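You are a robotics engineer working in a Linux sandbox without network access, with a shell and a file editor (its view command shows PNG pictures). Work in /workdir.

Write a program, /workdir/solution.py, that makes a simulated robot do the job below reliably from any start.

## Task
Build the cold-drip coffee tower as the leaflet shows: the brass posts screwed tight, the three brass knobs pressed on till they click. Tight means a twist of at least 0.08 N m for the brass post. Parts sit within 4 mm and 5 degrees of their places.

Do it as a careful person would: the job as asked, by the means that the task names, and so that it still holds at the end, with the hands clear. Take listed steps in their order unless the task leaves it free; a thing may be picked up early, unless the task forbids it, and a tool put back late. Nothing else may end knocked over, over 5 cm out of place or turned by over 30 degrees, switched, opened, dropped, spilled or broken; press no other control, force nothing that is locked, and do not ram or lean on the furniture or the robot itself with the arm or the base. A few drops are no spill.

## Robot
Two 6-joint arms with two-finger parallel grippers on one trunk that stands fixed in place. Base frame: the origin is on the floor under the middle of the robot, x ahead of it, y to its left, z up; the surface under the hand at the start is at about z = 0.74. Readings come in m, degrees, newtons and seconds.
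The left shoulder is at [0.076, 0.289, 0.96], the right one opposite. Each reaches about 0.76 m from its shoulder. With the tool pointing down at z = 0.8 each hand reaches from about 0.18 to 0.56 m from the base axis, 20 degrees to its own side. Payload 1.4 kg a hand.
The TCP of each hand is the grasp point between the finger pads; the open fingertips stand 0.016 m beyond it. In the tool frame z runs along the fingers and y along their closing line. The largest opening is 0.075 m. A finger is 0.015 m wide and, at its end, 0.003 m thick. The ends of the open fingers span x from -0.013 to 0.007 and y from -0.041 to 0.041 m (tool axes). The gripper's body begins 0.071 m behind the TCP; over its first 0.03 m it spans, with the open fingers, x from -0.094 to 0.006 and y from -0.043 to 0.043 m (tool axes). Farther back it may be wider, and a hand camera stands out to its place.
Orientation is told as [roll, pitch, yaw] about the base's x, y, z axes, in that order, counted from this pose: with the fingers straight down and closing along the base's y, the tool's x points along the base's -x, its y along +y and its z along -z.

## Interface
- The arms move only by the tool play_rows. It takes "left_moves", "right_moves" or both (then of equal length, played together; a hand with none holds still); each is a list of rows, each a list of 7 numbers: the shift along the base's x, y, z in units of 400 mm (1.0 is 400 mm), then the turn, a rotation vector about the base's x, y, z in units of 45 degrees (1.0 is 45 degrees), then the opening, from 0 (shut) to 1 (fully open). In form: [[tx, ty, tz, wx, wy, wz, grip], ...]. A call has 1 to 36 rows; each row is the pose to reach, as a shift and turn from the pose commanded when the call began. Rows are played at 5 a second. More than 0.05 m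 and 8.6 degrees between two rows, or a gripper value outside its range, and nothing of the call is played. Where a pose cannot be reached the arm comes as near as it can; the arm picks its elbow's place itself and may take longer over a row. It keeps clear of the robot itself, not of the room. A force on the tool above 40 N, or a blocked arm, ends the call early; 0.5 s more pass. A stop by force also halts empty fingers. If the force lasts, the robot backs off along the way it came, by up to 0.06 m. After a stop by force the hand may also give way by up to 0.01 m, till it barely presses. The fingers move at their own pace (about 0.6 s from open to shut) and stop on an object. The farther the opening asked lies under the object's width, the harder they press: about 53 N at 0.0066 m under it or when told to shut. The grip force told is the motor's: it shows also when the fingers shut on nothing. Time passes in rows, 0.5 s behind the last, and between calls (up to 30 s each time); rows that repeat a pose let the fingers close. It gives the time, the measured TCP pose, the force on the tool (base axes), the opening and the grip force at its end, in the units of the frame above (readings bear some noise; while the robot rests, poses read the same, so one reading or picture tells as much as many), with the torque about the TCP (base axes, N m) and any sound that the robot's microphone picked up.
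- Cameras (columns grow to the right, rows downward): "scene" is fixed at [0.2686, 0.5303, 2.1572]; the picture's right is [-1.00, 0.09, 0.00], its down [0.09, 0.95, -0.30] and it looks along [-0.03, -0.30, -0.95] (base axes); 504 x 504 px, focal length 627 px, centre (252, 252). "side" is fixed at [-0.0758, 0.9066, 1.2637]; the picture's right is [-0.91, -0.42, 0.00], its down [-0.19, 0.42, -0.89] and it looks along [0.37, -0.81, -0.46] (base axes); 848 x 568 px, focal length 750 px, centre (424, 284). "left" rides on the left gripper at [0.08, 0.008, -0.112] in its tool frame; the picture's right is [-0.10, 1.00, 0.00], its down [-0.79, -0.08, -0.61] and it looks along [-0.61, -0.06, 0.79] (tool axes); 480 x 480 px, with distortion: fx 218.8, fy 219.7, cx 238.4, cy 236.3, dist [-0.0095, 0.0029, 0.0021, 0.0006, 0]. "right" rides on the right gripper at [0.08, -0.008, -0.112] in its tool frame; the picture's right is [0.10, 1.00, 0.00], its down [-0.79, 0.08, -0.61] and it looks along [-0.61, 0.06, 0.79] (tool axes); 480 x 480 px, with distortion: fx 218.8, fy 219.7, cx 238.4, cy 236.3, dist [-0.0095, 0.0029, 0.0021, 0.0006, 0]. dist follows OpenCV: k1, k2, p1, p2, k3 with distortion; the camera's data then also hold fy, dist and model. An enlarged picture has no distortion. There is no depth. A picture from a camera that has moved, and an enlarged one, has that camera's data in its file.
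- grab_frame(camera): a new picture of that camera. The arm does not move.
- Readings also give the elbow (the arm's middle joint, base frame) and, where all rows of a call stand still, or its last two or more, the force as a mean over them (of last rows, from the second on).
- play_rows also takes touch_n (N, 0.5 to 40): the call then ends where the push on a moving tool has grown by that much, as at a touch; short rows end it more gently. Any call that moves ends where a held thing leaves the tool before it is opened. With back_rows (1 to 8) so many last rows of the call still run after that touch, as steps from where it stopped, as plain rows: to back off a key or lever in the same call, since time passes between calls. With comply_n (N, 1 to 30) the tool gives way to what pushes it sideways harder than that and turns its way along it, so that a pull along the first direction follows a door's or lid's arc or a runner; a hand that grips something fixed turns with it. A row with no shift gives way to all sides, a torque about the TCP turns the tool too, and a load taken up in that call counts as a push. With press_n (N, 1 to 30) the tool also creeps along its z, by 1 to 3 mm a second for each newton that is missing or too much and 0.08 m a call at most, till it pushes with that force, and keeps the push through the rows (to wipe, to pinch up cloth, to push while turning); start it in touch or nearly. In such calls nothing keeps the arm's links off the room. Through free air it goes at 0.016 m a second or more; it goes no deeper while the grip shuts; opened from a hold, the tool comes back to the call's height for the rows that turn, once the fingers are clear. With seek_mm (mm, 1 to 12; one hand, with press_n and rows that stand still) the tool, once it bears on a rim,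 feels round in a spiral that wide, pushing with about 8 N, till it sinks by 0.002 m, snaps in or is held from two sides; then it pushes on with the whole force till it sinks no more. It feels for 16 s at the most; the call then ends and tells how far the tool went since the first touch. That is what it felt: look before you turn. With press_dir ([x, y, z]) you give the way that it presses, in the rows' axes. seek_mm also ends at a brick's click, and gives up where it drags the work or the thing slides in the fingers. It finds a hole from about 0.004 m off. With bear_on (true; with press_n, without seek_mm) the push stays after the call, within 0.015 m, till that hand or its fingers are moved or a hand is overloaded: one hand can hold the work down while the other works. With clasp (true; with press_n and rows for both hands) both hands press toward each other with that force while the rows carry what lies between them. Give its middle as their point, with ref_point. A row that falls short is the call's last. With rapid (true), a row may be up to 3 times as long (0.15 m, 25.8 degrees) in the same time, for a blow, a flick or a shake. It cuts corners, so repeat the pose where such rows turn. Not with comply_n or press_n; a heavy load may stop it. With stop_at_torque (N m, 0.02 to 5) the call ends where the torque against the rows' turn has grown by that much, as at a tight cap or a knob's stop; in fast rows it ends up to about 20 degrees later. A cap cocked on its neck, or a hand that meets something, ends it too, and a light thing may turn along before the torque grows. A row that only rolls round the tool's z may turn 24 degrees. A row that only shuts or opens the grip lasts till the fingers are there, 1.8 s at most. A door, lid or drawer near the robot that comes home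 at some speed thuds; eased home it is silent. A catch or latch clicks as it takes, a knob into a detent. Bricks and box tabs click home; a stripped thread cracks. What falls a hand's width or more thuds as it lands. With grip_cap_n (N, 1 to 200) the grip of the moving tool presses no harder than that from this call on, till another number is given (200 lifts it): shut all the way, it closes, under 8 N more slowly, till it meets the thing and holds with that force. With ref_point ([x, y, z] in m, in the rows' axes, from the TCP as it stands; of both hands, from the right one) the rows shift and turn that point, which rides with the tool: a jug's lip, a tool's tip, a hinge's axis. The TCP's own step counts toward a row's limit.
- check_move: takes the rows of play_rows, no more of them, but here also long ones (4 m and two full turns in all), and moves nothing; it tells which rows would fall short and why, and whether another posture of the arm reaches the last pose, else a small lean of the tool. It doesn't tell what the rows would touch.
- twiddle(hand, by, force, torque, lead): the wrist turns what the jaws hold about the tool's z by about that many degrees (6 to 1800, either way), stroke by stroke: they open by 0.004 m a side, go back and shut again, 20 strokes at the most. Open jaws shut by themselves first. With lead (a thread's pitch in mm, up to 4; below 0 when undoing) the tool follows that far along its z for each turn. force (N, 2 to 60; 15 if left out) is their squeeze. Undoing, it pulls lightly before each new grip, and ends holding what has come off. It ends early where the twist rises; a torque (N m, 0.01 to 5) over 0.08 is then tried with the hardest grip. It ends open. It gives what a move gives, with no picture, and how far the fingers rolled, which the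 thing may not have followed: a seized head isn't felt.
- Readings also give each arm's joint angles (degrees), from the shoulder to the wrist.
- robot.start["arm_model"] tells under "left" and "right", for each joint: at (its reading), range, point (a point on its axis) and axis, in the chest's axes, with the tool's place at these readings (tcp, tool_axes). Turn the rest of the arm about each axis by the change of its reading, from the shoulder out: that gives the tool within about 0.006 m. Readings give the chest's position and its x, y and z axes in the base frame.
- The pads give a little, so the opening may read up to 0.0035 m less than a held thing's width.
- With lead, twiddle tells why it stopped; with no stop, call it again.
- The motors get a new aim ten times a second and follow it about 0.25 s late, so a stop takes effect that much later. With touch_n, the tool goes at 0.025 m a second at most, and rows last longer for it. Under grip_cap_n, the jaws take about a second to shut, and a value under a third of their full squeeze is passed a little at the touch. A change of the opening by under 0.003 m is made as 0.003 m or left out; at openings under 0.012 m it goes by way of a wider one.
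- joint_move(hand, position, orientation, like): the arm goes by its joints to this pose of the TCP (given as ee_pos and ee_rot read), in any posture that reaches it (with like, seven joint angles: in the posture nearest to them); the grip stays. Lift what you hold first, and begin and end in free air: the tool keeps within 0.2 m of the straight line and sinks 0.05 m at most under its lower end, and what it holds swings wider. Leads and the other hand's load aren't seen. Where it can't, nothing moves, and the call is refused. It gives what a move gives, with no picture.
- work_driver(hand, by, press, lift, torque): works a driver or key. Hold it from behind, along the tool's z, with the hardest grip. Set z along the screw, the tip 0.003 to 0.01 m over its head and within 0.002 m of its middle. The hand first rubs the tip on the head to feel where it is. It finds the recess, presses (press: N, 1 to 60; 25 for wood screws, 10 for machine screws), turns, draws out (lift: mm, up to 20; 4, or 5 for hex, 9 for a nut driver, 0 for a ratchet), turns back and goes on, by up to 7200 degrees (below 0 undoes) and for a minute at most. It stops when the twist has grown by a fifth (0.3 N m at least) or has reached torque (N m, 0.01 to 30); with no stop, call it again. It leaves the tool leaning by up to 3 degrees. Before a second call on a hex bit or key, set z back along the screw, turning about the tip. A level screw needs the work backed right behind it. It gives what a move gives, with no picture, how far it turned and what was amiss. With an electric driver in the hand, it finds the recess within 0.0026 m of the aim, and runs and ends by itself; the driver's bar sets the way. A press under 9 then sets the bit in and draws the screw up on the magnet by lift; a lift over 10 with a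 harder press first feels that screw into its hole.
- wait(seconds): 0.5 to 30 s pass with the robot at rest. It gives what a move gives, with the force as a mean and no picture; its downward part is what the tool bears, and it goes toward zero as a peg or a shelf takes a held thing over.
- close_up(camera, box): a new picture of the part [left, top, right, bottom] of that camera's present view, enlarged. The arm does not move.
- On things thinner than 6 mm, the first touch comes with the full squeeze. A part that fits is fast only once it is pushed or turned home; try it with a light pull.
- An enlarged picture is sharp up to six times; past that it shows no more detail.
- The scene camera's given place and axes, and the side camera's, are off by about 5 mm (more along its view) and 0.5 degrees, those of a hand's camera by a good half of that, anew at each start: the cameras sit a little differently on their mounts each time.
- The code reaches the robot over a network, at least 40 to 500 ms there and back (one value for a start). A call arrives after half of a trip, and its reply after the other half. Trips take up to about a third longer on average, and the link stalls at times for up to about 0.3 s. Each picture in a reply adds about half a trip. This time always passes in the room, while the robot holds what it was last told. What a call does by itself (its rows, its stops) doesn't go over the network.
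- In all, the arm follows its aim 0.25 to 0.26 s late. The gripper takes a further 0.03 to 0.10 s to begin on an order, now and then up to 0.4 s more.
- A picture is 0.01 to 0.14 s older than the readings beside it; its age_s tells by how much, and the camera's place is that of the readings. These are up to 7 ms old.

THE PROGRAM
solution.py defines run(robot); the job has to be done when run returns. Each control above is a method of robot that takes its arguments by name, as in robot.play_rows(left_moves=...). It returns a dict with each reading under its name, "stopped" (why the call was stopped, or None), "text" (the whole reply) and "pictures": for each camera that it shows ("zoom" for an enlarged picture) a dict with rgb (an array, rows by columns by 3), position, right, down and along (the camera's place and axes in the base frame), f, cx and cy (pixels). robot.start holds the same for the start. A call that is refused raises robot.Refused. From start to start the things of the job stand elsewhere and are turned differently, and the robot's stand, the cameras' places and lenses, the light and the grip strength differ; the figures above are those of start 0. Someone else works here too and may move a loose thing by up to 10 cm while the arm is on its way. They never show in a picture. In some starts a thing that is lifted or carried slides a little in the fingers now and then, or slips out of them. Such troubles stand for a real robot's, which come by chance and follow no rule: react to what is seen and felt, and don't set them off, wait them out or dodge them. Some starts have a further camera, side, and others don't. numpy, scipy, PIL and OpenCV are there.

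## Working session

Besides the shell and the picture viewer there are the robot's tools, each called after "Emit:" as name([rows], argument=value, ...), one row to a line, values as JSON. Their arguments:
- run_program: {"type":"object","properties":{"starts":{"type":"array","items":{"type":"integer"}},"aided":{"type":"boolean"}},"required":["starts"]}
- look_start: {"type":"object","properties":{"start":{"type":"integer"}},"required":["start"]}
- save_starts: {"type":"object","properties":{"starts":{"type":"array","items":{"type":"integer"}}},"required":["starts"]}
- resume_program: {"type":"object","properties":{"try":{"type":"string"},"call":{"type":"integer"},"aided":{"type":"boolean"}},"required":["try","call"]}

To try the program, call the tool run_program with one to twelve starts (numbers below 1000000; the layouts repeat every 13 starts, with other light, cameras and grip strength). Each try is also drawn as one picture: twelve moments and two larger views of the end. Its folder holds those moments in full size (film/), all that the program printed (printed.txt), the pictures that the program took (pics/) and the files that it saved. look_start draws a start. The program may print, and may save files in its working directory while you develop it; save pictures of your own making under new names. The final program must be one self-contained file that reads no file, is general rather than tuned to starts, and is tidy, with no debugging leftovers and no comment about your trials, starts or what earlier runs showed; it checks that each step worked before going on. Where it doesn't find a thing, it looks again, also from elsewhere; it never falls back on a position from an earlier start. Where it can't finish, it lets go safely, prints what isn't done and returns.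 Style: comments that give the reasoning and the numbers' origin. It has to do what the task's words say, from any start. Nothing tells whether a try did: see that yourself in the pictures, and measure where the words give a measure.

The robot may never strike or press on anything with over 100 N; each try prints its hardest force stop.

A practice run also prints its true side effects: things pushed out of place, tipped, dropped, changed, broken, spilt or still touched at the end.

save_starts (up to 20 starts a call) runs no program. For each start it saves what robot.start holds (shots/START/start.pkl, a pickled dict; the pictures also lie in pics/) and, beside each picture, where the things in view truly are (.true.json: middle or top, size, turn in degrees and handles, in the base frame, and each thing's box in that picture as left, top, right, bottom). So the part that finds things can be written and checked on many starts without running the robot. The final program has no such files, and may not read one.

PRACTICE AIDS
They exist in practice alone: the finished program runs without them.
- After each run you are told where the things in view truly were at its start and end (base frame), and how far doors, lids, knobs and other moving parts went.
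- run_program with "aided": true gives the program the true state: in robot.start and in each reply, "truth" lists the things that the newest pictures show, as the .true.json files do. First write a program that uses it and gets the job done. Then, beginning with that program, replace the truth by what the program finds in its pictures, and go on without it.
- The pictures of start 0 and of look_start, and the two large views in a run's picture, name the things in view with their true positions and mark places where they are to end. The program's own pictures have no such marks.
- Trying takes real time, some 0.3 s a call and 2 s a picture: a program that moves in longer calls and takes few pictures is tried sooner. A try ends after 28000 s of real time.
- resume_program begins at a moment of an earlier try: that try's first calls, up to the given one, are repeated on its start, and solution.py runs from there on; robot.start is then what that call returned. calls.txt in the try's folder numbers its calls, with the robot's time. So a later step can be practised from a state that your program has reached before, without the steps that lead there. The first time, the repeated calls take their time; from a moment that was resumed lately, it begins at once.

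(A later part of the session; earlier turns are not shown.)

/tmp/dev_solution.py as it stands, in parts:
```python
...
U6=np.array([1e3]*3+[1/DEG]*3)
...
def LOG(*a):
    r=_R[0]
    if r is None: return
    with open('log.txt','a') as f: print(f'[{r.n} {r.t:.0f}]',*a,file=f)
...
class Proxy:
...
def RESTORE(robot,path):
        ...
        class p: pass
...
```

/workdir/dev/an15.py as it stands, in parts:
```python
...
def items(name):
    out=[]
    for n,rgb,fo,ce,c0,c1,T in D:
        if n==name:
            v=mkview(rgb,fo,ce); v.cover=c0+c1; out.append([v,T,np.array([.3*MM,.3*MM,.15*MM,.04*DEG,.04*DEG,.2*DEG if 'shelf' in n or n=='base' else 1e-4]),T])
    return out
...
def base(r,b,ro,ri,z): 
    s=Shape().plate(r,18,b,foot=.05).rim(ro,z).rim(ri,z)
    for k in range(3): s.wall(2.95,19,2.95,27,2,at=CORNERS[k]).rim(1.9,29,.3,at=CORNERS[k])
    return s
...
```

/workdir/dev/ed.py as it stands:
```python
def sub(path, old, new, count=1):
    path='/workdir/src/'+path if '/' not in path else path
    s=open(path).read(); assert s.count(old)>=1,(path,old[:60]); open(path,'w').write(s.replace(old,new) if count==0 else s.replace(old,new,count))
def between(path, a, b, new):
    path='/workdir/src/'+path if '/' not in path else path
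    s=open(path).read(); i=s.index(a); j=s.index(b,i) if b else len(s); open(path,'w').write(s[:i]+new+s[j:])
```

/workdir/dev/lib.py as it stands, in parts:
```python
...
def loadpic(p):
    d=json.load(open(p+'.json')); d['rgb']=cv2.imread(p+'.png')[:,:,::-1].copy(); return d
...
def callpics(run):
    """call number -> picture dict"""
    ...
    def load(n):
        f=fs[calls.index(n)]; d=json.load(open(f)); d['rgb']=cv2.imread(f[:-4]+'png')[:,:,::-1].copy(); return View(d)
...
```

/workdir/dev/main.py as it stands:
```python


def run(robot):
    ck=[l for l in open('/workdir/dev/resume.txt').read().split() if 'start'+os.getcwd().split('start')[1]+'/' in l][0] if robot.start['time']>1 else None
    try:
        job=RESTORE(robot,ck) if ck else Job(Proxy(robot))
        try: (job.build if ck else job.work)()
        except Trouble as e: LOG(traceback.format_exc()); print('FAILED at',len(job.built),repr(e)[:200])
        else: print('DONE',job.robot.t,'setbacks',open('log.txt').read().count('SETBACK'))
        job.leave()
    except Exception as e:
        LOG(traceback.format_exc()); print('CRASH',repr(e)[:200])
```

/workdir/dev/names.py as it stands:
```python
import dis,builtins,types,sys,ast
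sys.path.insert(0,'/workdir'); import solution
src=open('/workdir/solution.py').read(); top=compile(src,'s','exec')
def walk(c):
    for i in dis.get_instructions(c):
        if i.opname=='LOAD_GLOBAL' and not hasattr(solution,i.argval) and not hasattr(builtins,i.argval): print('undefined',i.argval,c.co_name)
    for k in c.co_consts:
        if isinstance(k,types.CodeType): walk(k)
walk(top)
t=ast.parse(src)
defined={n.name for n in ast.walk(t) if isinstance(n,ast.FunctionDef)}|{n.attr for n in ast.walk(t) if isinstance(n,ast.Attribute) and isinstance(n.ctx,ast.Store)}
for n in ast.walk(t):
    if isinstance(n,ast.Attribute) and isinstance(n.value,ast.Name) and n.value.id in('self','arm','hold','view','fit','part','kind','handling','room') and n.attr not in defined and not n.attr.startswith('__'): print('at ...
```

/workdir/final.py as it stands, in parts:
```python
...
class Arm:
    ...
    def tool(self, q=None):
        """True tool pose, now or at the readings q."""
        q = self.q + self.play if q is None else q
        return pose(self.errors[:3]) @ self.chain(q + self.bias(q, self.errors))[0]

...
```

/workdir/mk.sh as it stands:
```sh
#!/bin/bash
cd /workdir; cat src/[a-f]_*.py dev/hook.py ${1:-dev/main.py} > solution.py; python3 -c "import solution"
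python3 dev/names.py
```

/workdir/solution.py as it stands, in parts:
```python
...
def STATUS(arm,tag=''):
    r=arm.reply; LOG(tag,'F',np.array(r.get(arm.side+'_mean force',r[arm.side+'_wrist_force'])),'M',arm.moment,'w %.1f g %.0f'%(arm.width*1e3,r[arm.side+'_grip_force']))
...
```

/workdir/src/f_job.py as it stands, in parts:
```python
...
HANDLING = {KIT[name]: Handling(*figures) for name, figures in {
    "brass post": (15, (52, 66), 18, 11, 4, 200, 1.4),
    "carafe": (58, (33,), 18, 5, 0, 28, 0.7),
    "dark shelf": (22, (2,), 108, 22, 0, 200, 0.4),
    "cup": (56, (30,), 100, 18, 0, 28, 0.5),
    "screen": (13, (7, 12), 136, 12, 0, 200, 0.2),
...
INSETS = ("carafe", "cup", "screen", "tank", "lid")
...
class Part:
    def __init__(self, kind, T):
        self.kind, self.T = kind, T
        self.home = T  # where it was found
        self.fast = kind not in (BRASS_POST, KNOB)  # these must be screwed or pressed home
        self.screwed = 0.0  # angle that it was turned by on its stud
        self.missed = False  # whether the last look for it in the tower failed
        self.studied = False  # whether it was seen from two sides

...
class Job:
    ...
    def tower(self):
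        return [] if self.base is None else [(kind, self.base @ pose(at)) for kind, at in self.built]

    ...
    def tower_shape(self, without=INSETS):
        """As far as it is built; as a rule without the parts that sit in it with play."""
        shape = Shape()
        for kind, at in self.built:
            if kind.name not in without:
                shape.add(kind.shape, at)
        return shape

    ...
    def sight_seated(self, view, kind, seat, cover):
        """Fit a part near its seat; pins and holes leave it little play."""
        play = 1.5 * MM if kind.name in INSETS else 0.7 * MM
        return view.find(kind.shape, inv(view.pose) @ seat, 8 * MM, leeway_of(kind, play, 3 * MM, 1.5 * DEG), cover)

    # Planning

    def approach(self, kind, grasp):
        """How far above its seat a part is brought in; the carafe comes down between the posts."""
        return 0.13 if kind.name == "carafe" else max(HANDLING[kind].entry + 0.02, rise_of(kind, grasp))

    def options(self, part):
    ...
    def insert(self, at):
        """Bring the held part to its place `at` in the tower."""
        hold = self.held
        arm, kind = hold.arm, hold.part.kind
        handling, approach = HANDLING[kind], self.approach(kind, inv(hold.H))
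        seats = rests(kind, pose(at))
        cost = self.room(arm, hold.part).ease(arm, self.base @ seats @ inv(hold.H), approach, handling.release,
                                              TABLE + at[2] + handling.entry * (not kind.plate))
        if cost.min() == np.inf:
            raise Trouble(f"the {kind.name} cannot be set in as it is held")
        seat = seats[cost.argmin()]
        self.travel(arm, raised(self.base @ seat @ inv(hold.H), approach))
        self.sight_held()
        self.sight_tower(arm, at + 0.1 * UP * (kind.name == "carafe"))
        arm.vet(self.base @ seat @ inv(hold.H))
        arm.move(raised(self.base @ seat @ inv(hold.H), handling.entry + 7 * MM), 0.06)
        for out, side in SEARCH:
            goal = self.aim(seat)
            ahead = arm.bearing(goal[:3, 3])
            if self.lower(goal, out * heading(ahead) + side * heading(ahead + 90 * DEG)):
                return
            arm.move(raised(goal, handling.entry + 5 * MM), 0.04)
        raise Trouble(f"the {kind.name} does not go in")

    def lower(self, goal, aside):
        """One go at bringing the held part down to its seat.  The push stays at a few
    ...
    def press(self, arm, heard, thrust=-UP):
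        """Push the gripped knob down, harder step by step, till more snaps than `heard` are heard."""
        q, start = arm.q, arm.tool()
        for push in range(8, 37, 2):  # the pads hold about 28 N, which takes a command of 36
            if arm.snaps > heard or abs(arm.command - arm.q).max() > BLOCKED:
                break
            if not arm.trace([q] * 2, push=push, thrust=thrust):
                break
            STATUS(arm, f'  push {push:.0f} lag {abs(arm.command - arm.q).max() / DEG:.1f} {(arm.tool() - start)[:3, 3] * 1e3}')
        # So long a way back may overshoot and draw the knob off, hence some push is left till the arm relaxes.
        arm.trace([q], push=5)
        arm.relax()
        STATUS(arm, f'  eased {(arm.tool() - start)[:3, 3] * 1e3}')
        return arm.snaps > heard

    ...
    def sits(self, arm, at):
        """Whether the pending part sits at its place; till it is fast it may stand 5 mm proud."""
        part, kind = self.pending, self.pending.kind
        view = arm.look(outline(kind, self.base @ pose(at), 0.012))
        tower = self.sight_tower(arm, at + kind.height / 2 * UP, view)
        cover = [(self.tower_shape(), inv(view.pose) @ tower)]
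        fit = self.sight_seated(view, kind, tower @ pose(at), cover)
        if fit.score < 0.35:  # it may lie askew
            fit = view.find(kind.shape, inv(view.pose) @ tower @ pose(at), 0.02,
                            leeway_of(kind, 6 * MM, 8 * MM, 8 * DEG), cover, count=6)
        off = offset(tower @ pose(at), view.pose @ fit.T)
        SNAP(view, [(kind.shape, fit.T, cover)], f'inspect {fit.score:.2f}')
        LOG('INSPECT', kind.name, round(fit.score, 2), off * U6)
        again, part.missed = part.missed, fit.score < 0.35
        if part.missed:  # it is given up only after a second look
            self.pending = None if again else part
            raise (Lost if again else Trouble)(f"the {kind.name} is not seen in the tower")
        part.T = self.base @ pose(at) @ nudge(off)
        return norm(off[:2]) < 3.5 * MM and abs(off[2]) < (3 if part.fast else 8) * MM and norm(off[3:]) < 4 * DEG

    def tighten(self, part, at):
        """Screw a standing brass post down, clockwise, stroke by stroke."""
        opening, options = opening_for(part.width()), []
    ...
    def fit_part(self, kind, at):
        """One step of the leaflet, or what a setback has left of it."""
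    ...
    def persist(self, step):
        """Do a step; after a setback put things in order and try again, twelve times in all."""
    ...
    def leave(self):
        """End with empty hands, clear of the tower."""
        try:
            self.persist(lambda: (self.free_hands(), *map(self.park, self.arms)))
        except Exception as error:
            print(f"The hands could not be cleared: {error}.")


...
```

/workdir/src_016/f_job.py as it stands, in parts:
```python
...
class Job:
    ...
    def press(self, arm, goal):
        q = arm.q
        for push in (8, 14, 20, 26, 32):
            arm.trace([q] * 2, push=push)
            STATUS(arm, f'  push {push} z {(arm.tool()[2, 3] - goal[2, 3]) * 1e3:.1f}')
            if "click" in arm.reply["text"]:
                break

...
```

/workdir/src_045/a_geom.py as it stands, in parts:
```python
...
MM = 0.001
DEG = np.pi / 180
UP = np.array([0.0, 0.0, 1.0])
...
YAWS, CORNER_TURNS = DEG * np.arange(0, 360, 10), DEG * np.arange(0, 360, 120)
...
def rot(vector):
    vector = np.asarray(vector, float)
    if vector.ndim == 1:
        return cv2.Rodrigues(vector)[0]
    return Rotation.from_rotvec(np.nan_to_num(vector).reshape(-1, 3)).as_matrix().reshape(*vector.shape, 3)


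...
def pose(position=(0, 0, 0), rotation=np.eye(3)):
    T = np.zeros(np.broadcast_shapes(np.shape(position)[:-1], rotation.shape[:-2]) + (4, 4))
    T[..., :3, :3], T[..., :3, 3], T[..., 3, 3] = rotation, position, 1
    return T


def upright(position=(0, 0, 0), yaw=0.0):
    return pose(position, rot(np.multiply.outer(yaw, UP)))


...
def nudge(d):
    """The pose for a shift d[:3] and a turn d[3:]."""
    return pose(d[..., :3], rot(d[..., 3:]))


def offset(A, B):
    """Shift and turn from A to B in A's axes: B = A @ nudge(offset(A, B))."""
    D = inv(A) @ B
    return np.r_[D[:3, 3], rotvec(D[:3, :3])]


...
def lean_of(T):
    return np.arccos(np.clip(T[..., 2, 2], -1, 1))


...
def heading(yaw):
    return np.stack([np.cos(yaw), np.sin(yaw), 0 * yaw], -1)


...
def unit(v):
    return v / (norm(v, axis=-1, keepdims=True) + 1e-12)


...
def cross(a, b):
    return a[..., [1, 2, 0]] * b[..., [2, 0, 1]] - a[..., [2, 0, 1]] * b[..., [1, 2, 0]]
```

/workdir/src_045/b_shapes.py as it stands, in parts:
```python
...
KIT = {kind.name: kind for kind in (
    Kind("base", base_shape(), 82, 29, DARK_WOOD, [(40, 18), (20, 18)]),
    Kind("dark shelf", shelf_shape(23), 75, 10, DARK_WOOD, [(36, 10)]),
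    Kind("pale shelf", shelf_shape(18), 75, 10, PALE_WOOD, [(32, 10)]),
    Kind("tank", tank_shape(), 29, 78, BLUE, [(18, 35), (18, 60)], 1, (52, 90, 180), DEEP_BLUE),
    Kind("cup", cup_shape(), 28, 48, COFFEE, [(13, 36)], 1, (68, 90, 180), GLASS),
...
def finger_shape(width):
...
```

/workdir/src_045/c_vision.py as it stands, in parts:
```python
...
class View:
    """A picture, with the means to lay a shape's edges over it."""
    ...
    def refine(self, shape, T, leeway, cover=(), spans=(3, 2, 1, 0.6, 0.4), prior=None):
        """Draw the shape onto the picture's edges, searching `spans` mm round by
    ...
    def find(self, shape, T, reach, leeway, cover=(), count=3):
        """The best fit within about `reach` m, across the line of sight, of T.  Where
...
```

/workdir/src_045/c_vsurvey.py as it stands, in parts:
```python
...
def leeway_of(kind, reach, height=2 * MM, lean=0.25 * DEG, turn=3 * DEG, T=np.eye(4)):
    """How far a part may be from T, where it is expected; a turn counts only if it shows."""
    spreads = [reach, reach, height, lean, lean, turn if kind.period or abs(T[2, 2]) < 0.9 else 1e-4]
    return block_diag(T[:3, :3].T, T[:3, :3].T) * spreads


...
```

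View /workdir/pics/a.png

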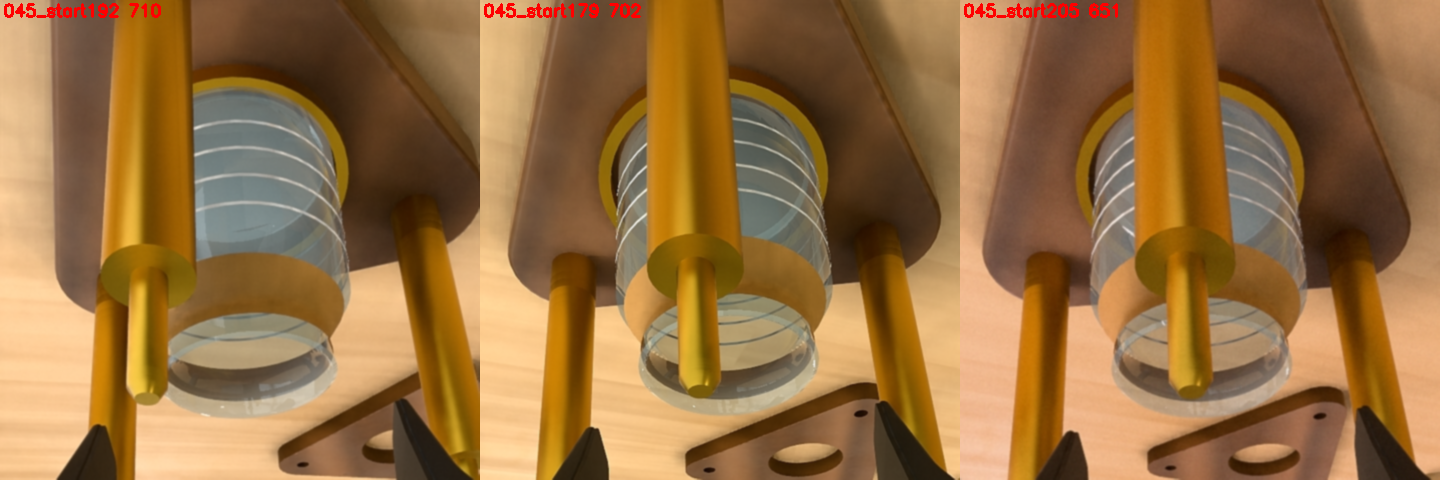

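```bash
cd /workdir; cat > dev/an102.py <<'E'
exec(open('/workdir/dev/lib.py').read())
import glob,re
from multiprocessing import Pool
kind=KIT['carafe']; at=np.array([0,0,.018])
def one(d):
    L=open(d+'/log.txt').read().split('\n'); out=[]
    idx=[i for i,l in enumerate(L) if 'INSPECT carafe' in l]
    if not idx: return ''
    i=idx[-1]; n=int(L[i][1:].split()[0]); run=d[5:]
    try:
        view=callpics(run)(n-1); P,Ts,name=pickle.load(open(f'{d}/dbg/{n:04d}b.pkl','rb')); P0,T0,_=pickle.load(open(f'{d}/dbg/{n:04d}.pkl','rb'))
        job=RESTORE(None,glob.glob(d+'/ck04_*')[0])
    except Exception as e: return f'{run} {e!r}'[:80]
    view.pose=P; view.cover=[]; tower=P0@T0[0][0]
    fit=view.refine(job.tower_shape(),inv(P)@tower,np.diag([MM]*3+[.3*DEG]*3),[],(1,.6,.4)); tower=P@fit.T
    cover=[(job.tower_shape(),inv(P)@tower)]; seat=tower@pose(at)
    f0=job.sight_seated(view,kind,seat,cover)
    best=None
    for yaw in YAWS[::3]:
        T=seat@upright(yaw=yaw)@pose((1.5*MM,0,2.2*MM),rot((0,-4.4*DEG,0)))
        f=view.refine(kind.shape,inv(P)@T,leeway_of(kind,1*MM,1*MM,1*DEG),cover)
        if best is None or f.score>best.score: best=f
    o=offset(seat,P@best.T); T=inv(seat)@P@best.T
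    j=max(k for k in range(i) if 'PICK carafe' in L[k]); dips=[re.findall(r'[-\d.]+',l.split('dip')[1])[::2] for l in L[j:i] if 'dip' in l]
    return f'{run} {f0.score:.2f} best {best.score:.2f} z {T[2,3]*1e3:.1f} lean {lean_of(T)/DEG:.1f} dips {" ".join(",".join(x) for x in dips)}'
with Pool(8) as p:
    for s in p.map(one,sorted(glob.glob('runs/045_*')+glob.glob('runs/039_*')+glob.glob('runs/032_*')+glob.glob('runs/030_*'))):
        if s: print(s)
E
nproc; OMP_NUM_THREADS=1 timeout 500 python3 dev/an102.py; grep -n "def refine" -A32 src/c_vision.py; grep -n "def leeway_of" -A12 src/*.py | cut -d- -f3-
```

```text
2
030_start115 0.56 best 0.47 z -0.3 lean 1.2 dips -1.89,-0.05
030_start116 0.53 best 0.45 z -0.1 lean 1.3 dips -0.49,-0.69
030_start117 0.54 best 0.46 z 0.9 lean 2.6 dips -1.3,-0.09
030_start118 0.61 best 0.52 z -0.2 lean 1.2 dips -1.,-0.33
030_start119 0.60 best 0.53 z -0.4 lean 1.3 dips -0.9,0.4
030_start120 0.58 best 0.53 z -0.1 lean 1.2 dips -1.92,-0.41
030_start121 0.53 best 0.47 z -0.1 lean 1.0 dips -0.74,-0.5
030_start122 0.52 best 0.42 z -0.2 lean 2.0 dips -1.19,0.04
030_start123 0.55 best 0.52 z 0.4 lean 1.7 dips -1.46,0.02
030_start124 0.59 best 0.37 z 1.4 lean 3.0 dips -0.88,-0.18
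030_start125 0.56 best 0.48 z -0.5 lean 1.4 dips -0.71,0.06
030_start126 0.50 best 0.44 z -0.3 lean 1.0 dips -0.92,-0.23
032_start132 0.60 best 0.40 z 2.0 lean 3.2 dips -1.43,0.12
032_start133 0.52 best 0.49 z 0.1 lean 1.3 dips -1.74,0.1
032_start138 0.57 best 0.49 z -0.3 lean 1.3 dips -1.49,-0.03
032_start141 0.59 best 0.53 z 0.0 lean 1.1 dips -1.12,0.53
032_start142 0.55 best 0.36 z 0.2 lean 2.5 dips -2.73,-0.15
032_start143 0.54 best 0.47 z 1.0 lean 2.0 dips -2.23,-0.25
032_start144 0.59 best 0.48 z -0.4 lean 1.4 dips -0.92,-0.92
032_start145 0.54 best 0.35 z 1.0 lean 2.9 dips -1.36,-0.46
032_start147 0.56 best 0.48 z -0.1 lean 1.0 dips -1.14,-0.17
032_start148 0.55 best 0.44 z -0.2 lean 2.0 dips -1.04,0.08
039_start149 0.55 best 0.50 z -0.1 lean 0.6 dips -1.42,0.17
039_start150 0.52 best 0.50 z 0.1 lean 1.5 dips -2.49,-0.09
039_start151 0.58 best 0.54 z -0.3 lean 0.8 dips -1.26,-0.76
039_start152 0.54 best 0.45 z -0.3 lean 2.0 dips -0.6,0.25
039_start153 0.56 best 0.53 z -0.1 lean 0.6 dips -1.67,0.53
039_start154 0.54 best 0.45 z -0.0 lean 1.9 dips -1.56,-0.72
039_start155 0.56 best 0.50 z 0.0 lean 1.2 dips -0.23,0.11
039_start156 0.58 best 0.49 z 1.0 lean 1.7 dips -2.41,1.06
039_start157 0.57 best 0.44 z -0.1 lean 1.9 dips -1.09,-0.11
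039_start158 0.56 best 0.41 z 0.5 lean 2.3 dips -0.75,-0.1
039_start159 0.57 best 0.50 z -0.4 lean 1.3 dips -1.4,-0.57
039_start160 0.59 best 0.48 z -0.3 lean 1.1 dips -1.18,-0.21
045_start178 0.54 best 0.44 z -0.3 lean 0.9 dips -0.99,-0.56
045_start179 0.58 best 0.54 z -0.2 lean 0.9 dips -1.75,0.02
045_start185 0.52 best 0.48 z 0.3 lean 1.5 dips -1.09,0.28
045_start186 0.57 best 0.54 z 0.2 lean 1.1 dips -1.06,0.08
045_start188 0.54 best 0.53 z 0.5 lean 1.7 dips -0.88,0.37
045_start190 0.59 best 0.52 z -0.2 lean 0.4 dips -1.17,-0.68
045_start191 0.57 best 0.51 z -0.4 lean 0.8 dips -1.21,0.21
045_start192 0.39 best 0.57 z 0.8 lean 5.0 dips -1.09,2.75 -0.6,2.12 -1.46,1.32
045_start195 0.56 best 0.45 z 1.0 lean 2.4 dips -2.18,-0.05
045_start197 0.56 best 0.39 z -0.1 lean 1.7 dips -2.16,-0.52
045_start204 0.59 best 0.45 z -0.3 lean 2.2 dips -0.28,-0.22
045_start205 0.56 best 0.56 z 0.4 lean 1.4 dips -1.58,1.12
100:    def refine(self, shape, T, leeway, cover=(), spans=(3, 2, 1, 0.6, 0.4), prior=None):
101-        """Draw the shape onto the picture's edges, searching `spans` mm round by
102-        round.  The columns of `leeway` are its likely departures from `prior`."""
103-        prior = T if prior is None else prior
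104-        # Blur and shading make things look a fraction of a pixel stouter or thinner.  This
105-        # swell is a seventh unknown; else a thin post would seem millimetres nearer or farther.
106-        doubt = 0.04 * MM + 0.25 * abs(T[2, 3]) / self.focal[0]
107-        stiffness, swell = block_diag(inv(leeway @ leeway.T), doubt ** -2), 0.0
108-        for span in spans:
109-            points, weights, u, normals = self.edges(shape, T, cover)
110-            if len(points) < 12:
111-                return Fit(T, leeway)
112-            outward = unit(points * (1, 1, 0))
113-
114-            def across(T, swell):
115-                """How far each edge point lies along its normal."""
116-                return ((self.pixels(apply(T, points + swell * outward)) - u) * normals).sum(1)
117-            scale = self.focal[0] * MM / apply(T, points)[:, 2]  # pixels per mm
118-            span = np.maximum(span * scale, 1.5)
119-            place, strength = self.nearest_edges(u, normals, span)
120-            slope = np.stack([across(T @ nudge(d[:6]), d[6]) for d in 1e-5 * np.eye(7)], 1) / 1e-5
121-            # An edge is good to 0.15 mm and 0.4 pixels; four neighbours count as one.
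122-            trust = weights * strength ** 2 / (4 * ((0.15 * scale) ** 2 + 0.4 ** 2))
123-            for _ in range(4):
124-                error = place - across(T, swell)
125-                w = trust / (1 + (2 * error / span) ** 2) ** 2
126-                information = slope.T @ (slope * w[:, None])
127-                step = np.linalg.solve(information + stiffness,
128-                                       slope.T @ (w * error) - stiffness @ np.r_[offset(prior, T), swell])
129-                T, swell = T @ nudge(step[:6]), np.clip(swell + step[6], -0.4 * MM, 0.4 * MM)
130-        shared = information[:6, 6]
131-        information = information[:6, :6] - np.outer(shared, shared) / (information + stiffness)[6, 6]
132-        support = strength * np.exp(-0.5 * (error / np.maximum(0.3 * scale, 1)) ** 2)
src/c_vsurvey.py:40:def leeway_of(kind, reach, height=2 * MM, lean=0.25 * DEG, turn=3 * DEG, T=np.eye(4)):
    """How far a part may be from T, where it is expected; a turn counts only if it shows."""
    spreads = [reach, reach, height, lean, lean, turn if kind.period or abs(T[2, 2]) < 0.9 else 1e-4]
    return block_diag(T[:3, :3].T, T[:3, :3].T) * spreads


def hints(view, kind, T, match, bare):
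    """Likely places (vote, pose) of a kind in the patch round T.  Each edge and
    colour probe maps the patch into the picture by a homography."""
    count = int(PATCH / STEP) + 5
    world = inv(view.pose)
    lens = np.r_[np.c_[np.diag(view.focal), view.centre], [UP]]
    corner = -STEP * (count // 2) * np.array([1, 1, 0])
```

```bash
cd /workdir; cat > /tmp/e3.py <<'E'
exec(open('dev/ed.py').read())
sub('f_job.py','"carafe": (58, (33,), 18, 5, 0, 28, 0.7)','"carafe": (58, (33,), 18, 4, 0, 28, 0.7)')
sub('f_job.py','''        self.missed = False  # whether''','''        self.aside = np.zeros(3)  # how its aim is to be shifted, after it sat askew
        self.missed = False  # whether''')
sub('f_job.py','''            if self.lower(goal, out * heading(ahead) + side * heading(ahead + 90 * DEG)):''',
'''            if self.lower(goal, hold.part.aside + out * heading(ahead) + side * heading(ahead + 90 * DEG)):''')
sub('f_job.py','''        return view.find(kind.shape, inv(view.pose) @ seat, 8 * MM, leeway_of(kind, play, 3 * MM, 1.5 * DEG), cover)
''','''        return view.find(kind.shape, inv(view.pose) @ seat, 8 * MM, leeway_of(kind, play, 3 * MM, 1.5 * DEG), cover)

    def sight_askew(self, view, kind, seat, cover):
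        """Fit a part with one edge on the rim of its seat; the base's 4.4 mm ring tilts the carafe by 5 degrees."""
        starts = inv(view.pose) @ seat @ pose(2 * MM * UP, rot(5 * DEG * heading(YAWS[::3])))
        return max((view.refine(kind.shape, T, leeway_of(kind, 1.5 * MM, 1.5 * MM, DEG), cover) for T in starts),
                   key=lambda fit: fit.score)
''')
sub('f_job.py','''        if fit.score < 0.35:  # it may lie askew
''','''        if kind.name in INSETS:
            askew = self.sight_askew(view, kind, tower @ pose(at), cover)
            LOG('  askew', round(askew.score, 2), round(fit.score, 2))
            fit = askew if askew.score > fit.score + 0.06 else fit
        if fit.score < 0.35:  # it may lie far off
''')
sub('f_job.py','''        part.T = self.base @ pose(at) @ nudge(off)
        return norm(off[:2]) < 3.5 * MM and abs(off[2]) < (3 if part.fast else 8) * MM and norm(off[3:]) < 4 * DEG
''','''        part.T = self.base @ pose(at) @ nudge(off)
        if kind.name in INSETS and lean_of(part.T) > 3.5 * DEG:
            part.aside = 1.2 * MM * unit(part.T[:3, 2] * (1, 1, 0))  # it leans away from the rim that it met
        return norm(off[:2]) < 3.5 * MM and abs(off[2]) < (3 if part.fast else 8) * MM and norm(off[3:]) < 3.5 * DEG
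''')
E
python3 /tmp/e3.py
cat > dev/an103.py <<'E'
exec(open('/workdir/dev/lib.py').read())
import glob,re
from multiprocessing import Pool
CK={'carafe':4,'cup':6,'screen':7,'tank':15,'lid':16}
def one(d):
    L=open(d+'/log.txt').read().split('\n'); out=d[5:]
    for name,c in CK.items():
        kind=KIT[name]; at=HANDLING[kind].seat*UP
        idx=[l for l in L if 'INSPECT '+name in l]
        if not idx: continue
        n=int(idx[-1][1:].split()[0]); run=d[5:]
        view=callpics(run)(n-1); P,Ts,_=pickle.load(open(f'{d}/dbg/{n:04d}b.pkl','rb')); P0,T0,_=pickle.load(open(f'{d}/dbg/{n:04d}.pkl','rb'))
        job=RESTORE(None,glob.glob(d+f'/ck{c:02d}_*')[0])
        view.pose=P; view.cover=[(finger_shape(HANDLING[kind].release),inv(job.arms[0].mount))][:0]; tower=P0@T0[0][0]
        fit=view.refine(job.tower_shape(),inv(P)@tower,np.diag([MM]*3+[.3*DEG]*3),[],(1,.6,.4)); tower=P@fit.T
        cover=[(job.tower_shape(),inv(P)@tower)]; seat=tower@pose(at)
        f0=job.sight_seated(view,kind,seat,cover); f1=job.sight_askew(view,kind,seat,cover); T=inv(seat)@P@f1.T
        out+=f' | {name[:3]} {f1.score-f0.score:+.2f} {lean_of(T)/DEG:.1f}'
    return out
with Pool(2) as p:
    for s in p.map(one,sorted(glob.glob('runs/045_*')+glob.glob('runs/039_*'))): print(s)
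import collections; D=collections.defaultdict(list)
for f in glob.glob('runs/045_*/log.txt')+glob.glob('runs/03[029]_*/log.txt'):
    for l in open(f):
        if m:=re.search(r'INSPECT (\D+) ([\d.]+) \[(.*)\]',l): v=np.array(m[3].split(),float); D[m[1]].append((norm(v[3:]),float(m[2])))
for k,v in D.items(): v=np.array(v); print(k,len(v),np.sort(v[:,0])[-3:],np.sort(v[:,1])[:3])
E
OMP_NUM_THREADS=1 timeout 550 python3 dev/an103.py
```

```text
039_start149 | car -0.15 2.4 | cup -0.01 0.4 | scr -0.12 1.5 | tan -0.23 3.1 | lid -0.10 4.4
039_start150 | car -0.20 3.2 | cup -0.01 0.5 | scr -0.18 3.5 | tan -0.20 2.3 | lid -0.21 3.4
039_start151 | car -0.04 1.3 | cup -0.01 0.2 | scr -0.17 2.7 | tan -0.03 0.3 | lid -0.09 1.3
039_start152 | car -0.08 1.6 | cup -0.01 0.3 | scr -0.23 4.3 | tan -0.22 4.1 | lid -0.11 4.2
039_start153 | car -0.05 0.8 | cup -0.10 1.4 | scr -0.07 1.3 | tan -0.03 0.6 | lid -0.09 0.8
039_start154 | car -0.10 2.2 | cup -0.00 0.2 | scr -0.15 2.0 | tan -0.09 0.8 | lid -0.20 2.7
039_start155 | car -0.07 1.8 | cup -0.01 0.1
039_start156 | car -0.20 4.1 | cup -0.16 2.5 | scr -0.12 4.4 | tan -0.24 2.7 | lid -0.14 2.0
039_start157 | car -0.13 1.5 | cup -0.01 0.2 | scr -0.19 2.7 | tan -0.20 2.4 | lid -0.06 1.2
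039_start158 | car -0.08 1.4 | cup -0.01 0.4 | scr -0.22 4.4 | tan -0.08 0.9 | lid -0.11 4.5
039_start159 | car -0.04 1.1 | cup -0.01 0.0 | scr -0.16 2.3 | tan -0.02 0.5 | lid -0.13 1.7
039_start160 | car -0.11 2.0 | cup -0.00 0.1 | scr -0.22 4.1 | tan -0.31 6.4 | lid -0.17 2.6
045_start178 | car -0.10 1.4 | cup -0.01 0.1 | scr -0.19 4.5 | tan -0.24 5.4 | lid -0.05 1.3
045_start179 | car -0.04 0.8 | cup -0.01 0.2 | scr -0.08 1.3 | tan -0.03 0.5 | lid -0.15 2.1
045_start185 | car -0.10 2.1 | cup -0.00 0.2 | scr -0.18 2.5 | tan +0.07 0.6 | lid -0.21 4.0
045_start186 | car -0.10 0.9 | cup -0.01 0.1 | scr -0.14 2.7 | tan -0.19 2.2 | lid -0.17 2.5
045_start188 | car -0.12 1.6 | cup -0.02 0.2 | scr -0.23 3.1 | tan -0.25 3.6 | lid -0.11 4.4
045_start190 | car -0.13 1.2 | cup -0.01 0.3 | scr -0.19 2.8 | tan -0.03 0.4 | lid -0.16 2.1
045_start191 | car -0.25 3.3 | cup -0.01 0.2 | scr -0.22 3.3 | tan -0.24 3.1 | lid -0.10 1.4
045_start192 | car +0.19 4.9 | cup -0.01 0.1 | scr -0.05 1.1 | tan -0.10 1.1 | lid -0.12 1.6
045_start195 | car -0.07 1.9 | cup -0.01 0.1 | scr -0.10 4.2 | tan -0.20 2.4 | lid -0.09 4.5
045_start197 | car -0.10 1.4 | cup -0.01 0.3 | scr -0.20 4.4 | tan -0.20 2.3 | lid -0.12 4.3
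045_start204 | car -0.07 1.5 | cup -0.01 0.1 | scr -0.22 4.1 | tan -0.22 3.7 | lid -0.10 1.3
045_start205 | car -0.09 1.7 | cup -0.01 0.0 | scr -0.10 1.4 | tan -0.01 0.2 | lid -0.15 2.0
brass post 291 [ 2.06  7.78 10.33] [0.18 0.22 0.6 ]
carafe 46 [0.94 0.99 1.08] [0.39 0.5  0.52]
dark shelf 46 [0.36 0.37 0.41] [0.68 0.69 0.69]
cup 46 [0.65 0.66 2.09] [0.48 0.49 0.53]
screen 45 [0.8  0.81 1.06] [0.57 0.6  0.61]
black post 135 [0.65 0.68 0.7 ] [0.58 0.61 0.62]
pale shelf 45 [0.7  0.76 0.83] [0.61 0.63 0.63]
knob 160 [0.36 0.38 0.43] [0.47 0.48 0.48]
tank 45 [0.35 0.41 0.64] [0.5  0.51 0.52]
lid 45 [0.6  0.61 0.72] [0.54 0.55 0.55]
```

```bash
cd /workdir; ls runs/045_start192/ck0[45]*; cat > dev/m_192.py <<'E'


def run(robot):
    job=RESTORE(robot,'/workdir/runs/045_start192/ck05_711.pkl')
    def truth():
        r=job.robot.grab_frame(camera='scene'); print([(t['centre'],t['tilt']) for t in r.get('truth',[]) if 'carafe' in t['name']])
    kind,at=job.built.pop(); job.pending=Part(kind,job.base@pose(at)); job.loose.append(job.pending)
    truth()
    try: job.persist(lambda: job.fit_part(kind,at))
    except Exception as e: LOG(traceback.format_exc()); print('FAILED',repr(e))
    job.leave(); truth()
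E
./mk.sh dev/m_192.py
```

```text
runs/045_start192/ck04_649.pkl
runs/045_start192/ck05_711.pkl
attr? fit any 1144
```

Emit:
resume_program(try="045_start192", call=711, aided=true)

```text
start 192: the program ran to its end; ended at 1170 s after 9 calls; force stops 0; side effects: none; picture: runs/046_start192/film.png
truly, at the start (base frame, m): tower base middle [0.489, 0.122, 0.754], turned -5.0 degrees; black post middle [0.446, 0.414, 0.799], turned -95.0 degrees; black post middle [0.441, 0.362, 0.799], turned -95.0 degrees; black post middle [0.436, 0.311, 0.799], turned -95.0 degrees; dark shelf middle [0.673, 0.218, 0.745], turned -153.0 degrees; pale shelf middle [0.659, 0.444, 0.745], turned 66.0 degrees; glass carafe middle [0.657, -0.07, 0.774], turned -90.0 degrees; grounds cup middle [0.613, 0.07, 0.764], turned 175.0 degrees; drip screen middle [0.463, -0.091, 0.75], turned 166.0 degrees; blue water tank middle [0.464, -0.283, 0.779], turned -40.0 degrees; tank lid middle [0.562, -0.137, 0.755], turned 156.0 degrees; brass post middle [0.502, 0.409, 0.81], turned -95.0 degrees; brass knob middle [0.554, -0.244, 0.75], turned 20.0 degrees; brass post middle [0.497, 0.357, 0.81], turned -95.0 degrees; brass knob middle [0.468, -0.2, 0.75], turned -42.0 degrees; brass post middle [0.492, 0.305, 0.81], turned -95.0 degrees
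truly, at the end (base frame, m): tower base middle [0.487, 0.123, 0.754], turned -6.0 degrees; black post middle [0.445, 0.414, 0.799], turned -95.0 degrees; black post middle [0.44, 0.362, 0.799], turned -95.0 degrees; black post middle [0.435, 0.311, 0.799], turned -95.0 degrees; dark shelf middle [0.673, 0.218, 0.745], turned -153.0 degrees; pale shelf middle [0.659, 0.444, 0.745], turned 66.0 degrees; glass carafe middle [0.483, 0.108, 0.795], turned -45.0 degrees; grounds cup middle [0.502, -0.03, 0.764], turned 155.0 degrees; drip screen middle [0.463, -0.091, 0.75], turned 166.0 degrees; blue water tank middle [0.464, -0.283, 0.779], turned -40.0 degrees; tank lid middle [0.562, -0.137, 0.755], turned 156.0 degrees; brass post middle [0.43, 0.084, 0.814], turned -120.0 degrees; brass knob middle [0.554, -0.244, 0.75], turned 20.0 degrees; brass post middle [0.533, 0.072, 0.814], turned -123.0 degrees; brass knob middle [0.468, -0.2, 0.75], turned -42.0 degrees; brass post middle [0.492, 0.167, 0.814], turned -114.0 degrees
[([0.483, 0.108, 0.795], 6)]
[([0.483, 0.108, 0.795], 6)]
```

```bash
cd /workdir; cat runs/046_start192/log.txt | cut -c1-200; ls runs/046_start192/dbg runs/046_start192/pics | tail -20; python3 - <<'E'
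import cv2,glob,numpy as np
fs=sorted(glob.glob('/workdir/runs/046_start192/dbg/*.jpg'))
cv2.imwrite('/workdir/pics/a.png',np.hstack([cv2.resize(cv2.imread(f),(600,600)) for f in fs[-2:]]))
E
```

```text
[712 1152] travel left [471.91 100.23 859.37] gap 30.0 slack 18.366247719207784
[716 1160]   tower 0.71 [ 0.73 -1.61 -0.15 -0.18  0.05 -0.3 ]
[716 1160]    close 0.74 [ 0.07 -0.03 -0.08]
[716 1160]   askew 0.36 0.49
[716 1160] INSPECT carafe 0.49 [-0.53 -2.34  0.98 -3.21  1.28  0.  ]
[718 1164] travel left [ 94.63 496.96 990.  ] gap 30.0 slack 7.065047400324192
runs/046_start192/dbg:
0716.jpg
0716.pkl
0716b.jpg
0716b.pkl

runs/046_start192/pics:
763_zoom.json
763_zoom.png
764_scene.json
764_scene.png
767_zoom.json
767_zoom.png
768_zoom.json
768_zoom.png
772_scene.json
772_scene.png
```

View /workdir/pics/a.png

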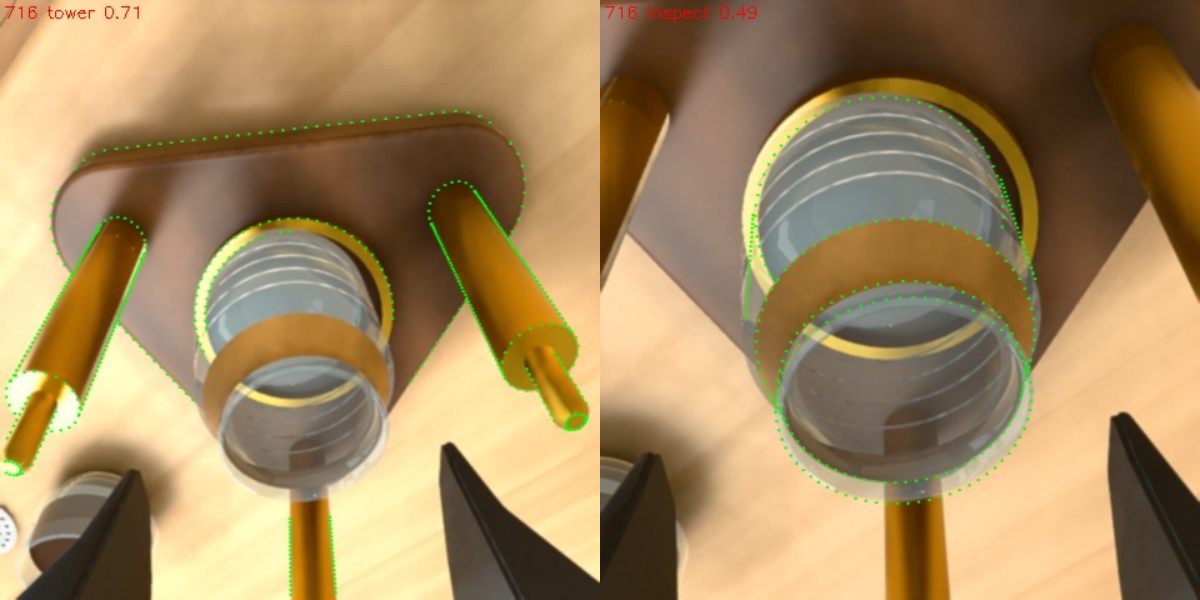

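```bash
cd /workdir; cat > /tmp/e4.py <<'E'
exec(open('dev/ed.py').read())
between('f_job.py','    def sight_askew(','    # Planning','''    def sight_askew(self, view, kind, seat, cover):
        """Fit a part that rests with one edge on the rim of its seat.  The base's
        4.4 mm ring lifts the carafe's middle by half of that and tilts it by 5 degrees."""
        rims = heading(YAWS[::3])
        starts = inv(view.pose) @ seat @ pose(2.5 * MM * (rims + UP), rot(5 * DEG * cross(rims, UP)))
        return max((view.refine(kind.shape, T, leeway_of(kind, 1.5 * MM, 1.5 * MM, DEG), cover) for T in starts),
                   key=lambda fit: fit.score)

''')
between('f_job.py','        if kind.name in INSETS and lean_of(part.T) > 3.5 * DEG:','    def tighten(','''        if kind.name in INSETS and lean_of(part.T) > 2.5 * DEG:  # a seated one is seen upright to about a degree
            part.aside = 1.2 * MM * unit(part.T[:3, 2] * (1, 1, 0))  # it leans away from the rim that it met
            return False
        return norm(off[:2]) < 3.5 * MM and abs(off[2]) < (3 if part.fast else 8) * MM and norm(off[3:]) < 4 * DEG

''')
E
python3 /tmp/e4.py
cat > dev/an104.py <<'E'
exec(open('/workdir/dev/lib.py').read())
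d='runs/046_start192'; job=RESTORE(None,'runs/045_start192/ck04_649.pkl'); kind=KIT['carafe']
view=View(loadpic(d+'/pics/767_zoom')); P,Ts,_=pickle.load(open(d+'/dbg/0716b.pkl','rb')); P0,T0,_=pickle.load(open(d+'/dbg/0716.pkl','rb'))
view.pose=P; view.cover=[]; tower=P0@T0[0][0]; cover=[(job.tower_shape(),inv(P)@tower)]; seat=tower@pose(.018*UP)
for f in (job.sight_seated(view,kind,seat,cover),job.sight_askew(view,kind,seat,cover)): print(round(f.score,2),offset(seat,P@f.T)*U6)
E
python3 dev/an104.py; OMP_NUM_THREADS=1 timeout 400 python3 dev/an103.py | head -24
```

```text
0.5 [-0.56 -2.43  0.94 -3.28  1.37  0.  ]
0.59 [-2.26 -3.56  1.83 -4.46  2.56  0.  ]
039_start149 | car -0.05 1.0 | cup -0.02 0.5 | scr -0.19 2.4 | tan -0.03 0.7 | lid -0.18 2.8
039_start150 | car -0.05 2.1 | cup -0.02 0.4 | scr -0.26 4.2 | tan -0.03 0.5 | lid -0.23 4.6
039_start151 | car -0.05 1.0 | cup -0.01 0.1 | scr -0.23 4.3 | tan -0.04 0.5 | lid -0.10 1.4
039_start152 | car -0.11 2.3 | cup -0.02 0.4 | scr -0.22 4.9 | tan -0.21 4.3 | lid -0.09 1.9
039_start153 | car -0.03 0.7 | cup -0.18 4.8 | scr -0.08 1.5 | tan -0.04 0.7 | lid -0.28 4.5
039_start154 | car -0.16 3.0 | cup -0.01 0.4 | scr -0.20 2.8 | tan -0.07 0.8 | lid -0.22 3.2
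039_start155 | car -0.09 1.9 | cup -0.01 0.1
039_start156 | car -0.10 2.5 | cup -0.02 0.1 | scr -0.12 3.7 | tan -0.06 0.9 | lid -0.19 2.6
039_start157 | car -0.17 2.5 | cup -0.01 0.4 | scr -0.23 4.3 | tan -0.03 0.7 | lid -0.17 2.5
039_start158 | car -0.07 1.3 | cup -0.02 0.4 | scr -0.22 5.1 | tan -0.19 1.7 | lid -0.20 2.8
039_start159 | car -0.09 1.4 | cup -0.01 0.3 | scr -0.22 4.3 | tan -0.16 2.5 | lid -0.21 3.7
039_start160 | car -0.14 1.9 | cup -0.00 0.2 | scr -0.24 5.0 | tan -0.03 0.5 | lid -0.20 3.6
045_start178 | car -0.16 2.5 | cup -0.01 0.0 | scr -0.21 5.2 | tan -0.09 1.1 | lid -0.14 1.8
045_start179 | car -0.05 1.0 | cup -0.01 0.2 | scr -0.16 2.1 | tan -0.05 0.5 | lid -0.22 3.8
045_start185 | car -0.07 2.0 | cup -0.00 0.2 | scr -0.24 3.9 | tan +0.04 0.7 | lid -0.19 4.0
045_start186 | car -0.07 1.5 | cup -0.02 0.3 | scr -0.22 3.9 | tan -0.03 0.5 | lid -0.21 3.2
045_start188 | car -0.05 1.7 | cup -0.02 0.4 | scr -0.24 4.4 | tan -0.04 0.7 | lid -0.12 2.3
045_start190 | car -0.25 4.2 | cup -0.02 0.2 | scr -0.22 4.9 | tan -0.06 0.7 | lid -0.22 3.0
045_start191 | car -0.07 1.4 | cup -0.01 0.3 | scr -0.24 5.4 | tan -0.06 1.0 | lid -0.15 2.1
045_start192 | car +0.19 5.4 | cup -0.02 0.2 | scr -0.07 1.2 | tan -0.15 2.0 | lid -0.17 2.1
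045_start195 | car -0.11 4.6 | cup -0.02 0.3 | scr -0.10 4.2 | tan -0.03 0.6 | lid -0.12 2.9
045_start197 | car -0.17 3.0 | cup -0.01 0.1 | scr -0.21 5.1 | tan -0.03 0.4 | lid -0.14 2.1
045_start204 | car -0.19 3.3 | cup -0.01 0.2 | scr -0.20 4.8 | tan -0.09 1.4 | lid -0.13 2.6
045_start205 | car -0.01 1.6 | cup -0.02 0.2 | scr -0.14 1.7 | tan -0.03 0.4 | lid -0.15 2.1
```

```bash
cd /workdir; python3 - <<'E'
exec(open('dev/ed.py').read())
sub('f_job.py',"        q, start = arm.q, arm.tool()\n        for push in range(8","        q = arm.q\n        for push in range(8")
sub('f_job.py'," {(arm.tool() - start)[:3, 3] * 1e3}')\n        # So long","')\n        # So long")
sub('f_job.py',"        STATUS(arm, f'  eased {(arm.tool() - start)[:3, 3] * 1e3}')\n","")
E
python3 dev/final.py; cp final.py solution.py; python3 dev/names.py; python3 -c "import solution"; cp -r src src_047; cp final.py final_047.py; grep -n -i "trial\|start [0-9]\|run 0\|debug\|pickle\|open(" solution.py; diff runs/042_start178/solution.py solution.py
```

```text
2244 lines
attr? fit any 1145
750a751,753
> # Ways to push down.  A slant shortens the soft wrist's lever.  At 0.15 a push on the tower's top meets
> # the table 9 mm outside the base, where 30 N have half the moment that would tip the 9 N tower.
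> THRUSTS = np.vstack([-UP, 0.15 * heading(YAWS) - UP])
806,807c809,810
<         """The hardest push (N) straight down that keeps all joints short of BLOCKED."""
<         return BLOCKED / abs(self.jacobian(q)[..., 2, :] / STIFFNESS).max(-1)
---
>         """The hardest push (N) along each of the THRUSTS that keeps all joints short of BLOCKED."""
>         return BLOCKED / abs(THRUSTS @ self.jacobian(q)[..., :3, :] / STIFFNESS).max(-1)
936,938c939,941
<     def effort(self, q, push=0.0):
<         """What a command needs beyond q to bear the load and push down with `push` N."""
<         return self.jacobian(q)[2] * (self.load - push) / STIFFNESS
---
>     def effort(self, q, force=0.0):
>         """What a command needs beyond q to bear the load and exert a force."""
>         return (self.load * UP + force) @ self.jacobian(q)[:3] / STIFFNESS
940c943
<     def trace(self, path, opening=None, push=0.0, **options):
---
>     def trace(self, path, opening=None, push=0.0, thrust=-UP, **options):
946c949
<             commands.append(q + lead + self.effort(q, push))
---
>             commands.append(q + lead + self.effort(q, push * thrust))
1196c1199
<     "carafe": (58, (33,), 18, 5, 0, 28, 0.7),
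---
>     "carafe": (58, (33,), 18, 4, 0, 28, 0.7),
1228a1232
>         self.aside = np.zeros(3)  # how its aim is to be shifted, after it sat askew
1539,1541c1543,1549
<             fit = view.find(BASE.shape, inv(view.pose) @ self.base, 0.05 * doubt,
<                             doubt * np.diag(np.repeat([0.015, 3 * DEG], 3)), self.cover(view.pose), count=5)
<             if fit.score > 0.55:
---
>             expected, leeway = inv(view.pose) @ self.base, doubt * np.diag(np.repeat([0.015, 3 * DEG], 3))
>             fit = view.find(BASE.shape, expected, 0.05 * doubt, leeway, self.cover(view.pose), count=5)
>             # A hand that is 6 degrees off shifts the base's corners by 8 mm, so edges are sought that far.
>             fit = max([fit, *(view.refine(BASE.shape, fit.T @ upright(yaw=turn * DEG), leeway, self.cover(view.pose),
>                                           (8, 6, 4, 3, 2, 1, 0.6, 0.4), expected) for turn in (-5, 0, 5))],
>                       key=lambda other: other.score)
>             if fit.score > 0.6:
1563a1572
>             self.vain.clear()  # or a shelf was taken for it, as its own place had been ruled out
1702a1712,1719
>     def sight_askew(self, view, kind, seat, cover):
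>         """Fit a part that rests with one edge on the rim of its seat.  The base's
>         4.4 mm ring lifts the carafe's middle by half of that and tilts it by 5 degrees."""
>         rims = heading(YAWS[::3])
>         starts = inv(view.pose) @ seat @ pose(2.5 * MM * (rims + UP), rot(5 * DEG * cross(rims, UP)))
>         return max((view.refine(kind.shape, T, leeway_of(kind, 1.5 * MM, 1.5 * MM, DEG), cover) for T in starts),
>                    key=lambda fit: fit.score)
> 
1910c1927
<             if self.lower(goal, out * heading(ahead) + side * heading(ahead + 90 * DEG)):
---
>             if self.lower(goal, hold.part.aside + out * heading(ahead) + side * heading(ahead + 90 * DEG)):
1943,1945c1960,1962
<     def press(self, arm, heard):
<         """Push the gripped knob straight down, harder step by step, till more snaps than `heard` are heard."""
<         q, start = arm.q, arm.tool()
---
>     def press(self, arm, heard, thrust=-UP):
>         """Push the gripped knob down, harder step by step, till more snaps than `heard` are heard."""
>         q = arm.q
1947c1964,1966
<             if arm.snaps > heard or abs(arm.command - arm.q).max() > BLOCKED or not arm.trace([q] * 2, push=push):
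---
>             if arm.snaps > heard or abs(arm.command - arm.q).max() > BLOCKED:
>                 break
>             if not arm.trace([q] * 2, push=push, thrust=thrust):
1949c1968,1970
<         arm.move(raised(start, -MM))
---
>         # So long a way back may overshoot and draw the knob off, hence some push is left till the arm relaxes.
>         arm.trace([q], push=5)
>         arm.relax()
1960,1963c1981,1985
<                 weakness = np.maximum(34 - arm.strength(arm.solve(self.base @ tools)[0]), 0)
<                 cost = room.ease(arm, self.base @ tools, 0.025, opening, TABLE + at[2]) + weakness / 2 + tilt ** 2
<                 options.append((cost.min(), arm, tools[cost.argmin()]))
<         cost, arm, tool = min(options, key=lambda option: option[0])
---
>                 weakness = np.maximum(34 - arm.strength(arm.solve(self.base @ tools)[0]), 0) / 2
>                 weakness += 10 * norm(THRUSTS[:, :2], axis=1)  # a slant only where it gains over 3 N
>                 cost = room.ease(arm, self.base @ tools, 0.025, opening, TABLE + at[2]) + weakness.min(1) + tilt ** 2
>                 options.append((cost.min(), arm, tools[cost.argmin()], THRUSTS[weakness[cost.argmin()].argmin()]))
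>         cost, arm, tool, thrust = min(options, key=lambda option: option[0])
1970c1992
<         snapped = self.press(arm, arm.snaps)
---
>         snapped = self.press(arm, arm.snaps, thrust)
1992c2014,2017
<         if fit.score < 0.35:  # it may lie askew
---
>         if kind.name in INSETS:
>             askew = self.sight_askew(view, kind, tower @ pose(at), cover)
>             fit = askew if askew.score > fit.score + 0.06 else fit
>         if fit.score < 0.35:  # it may lie far off
2000a2026,2028
>         if kind.name in INSETS and lean_of(part.T) > 2.5 * DEG:  # a seated one is seen upright to about a degree
>             part.aside = 1.2 * MM * unit(part.T[:3, 2] * (1, 1, 0))  # it leans away from the rim that it met
>             return False
```

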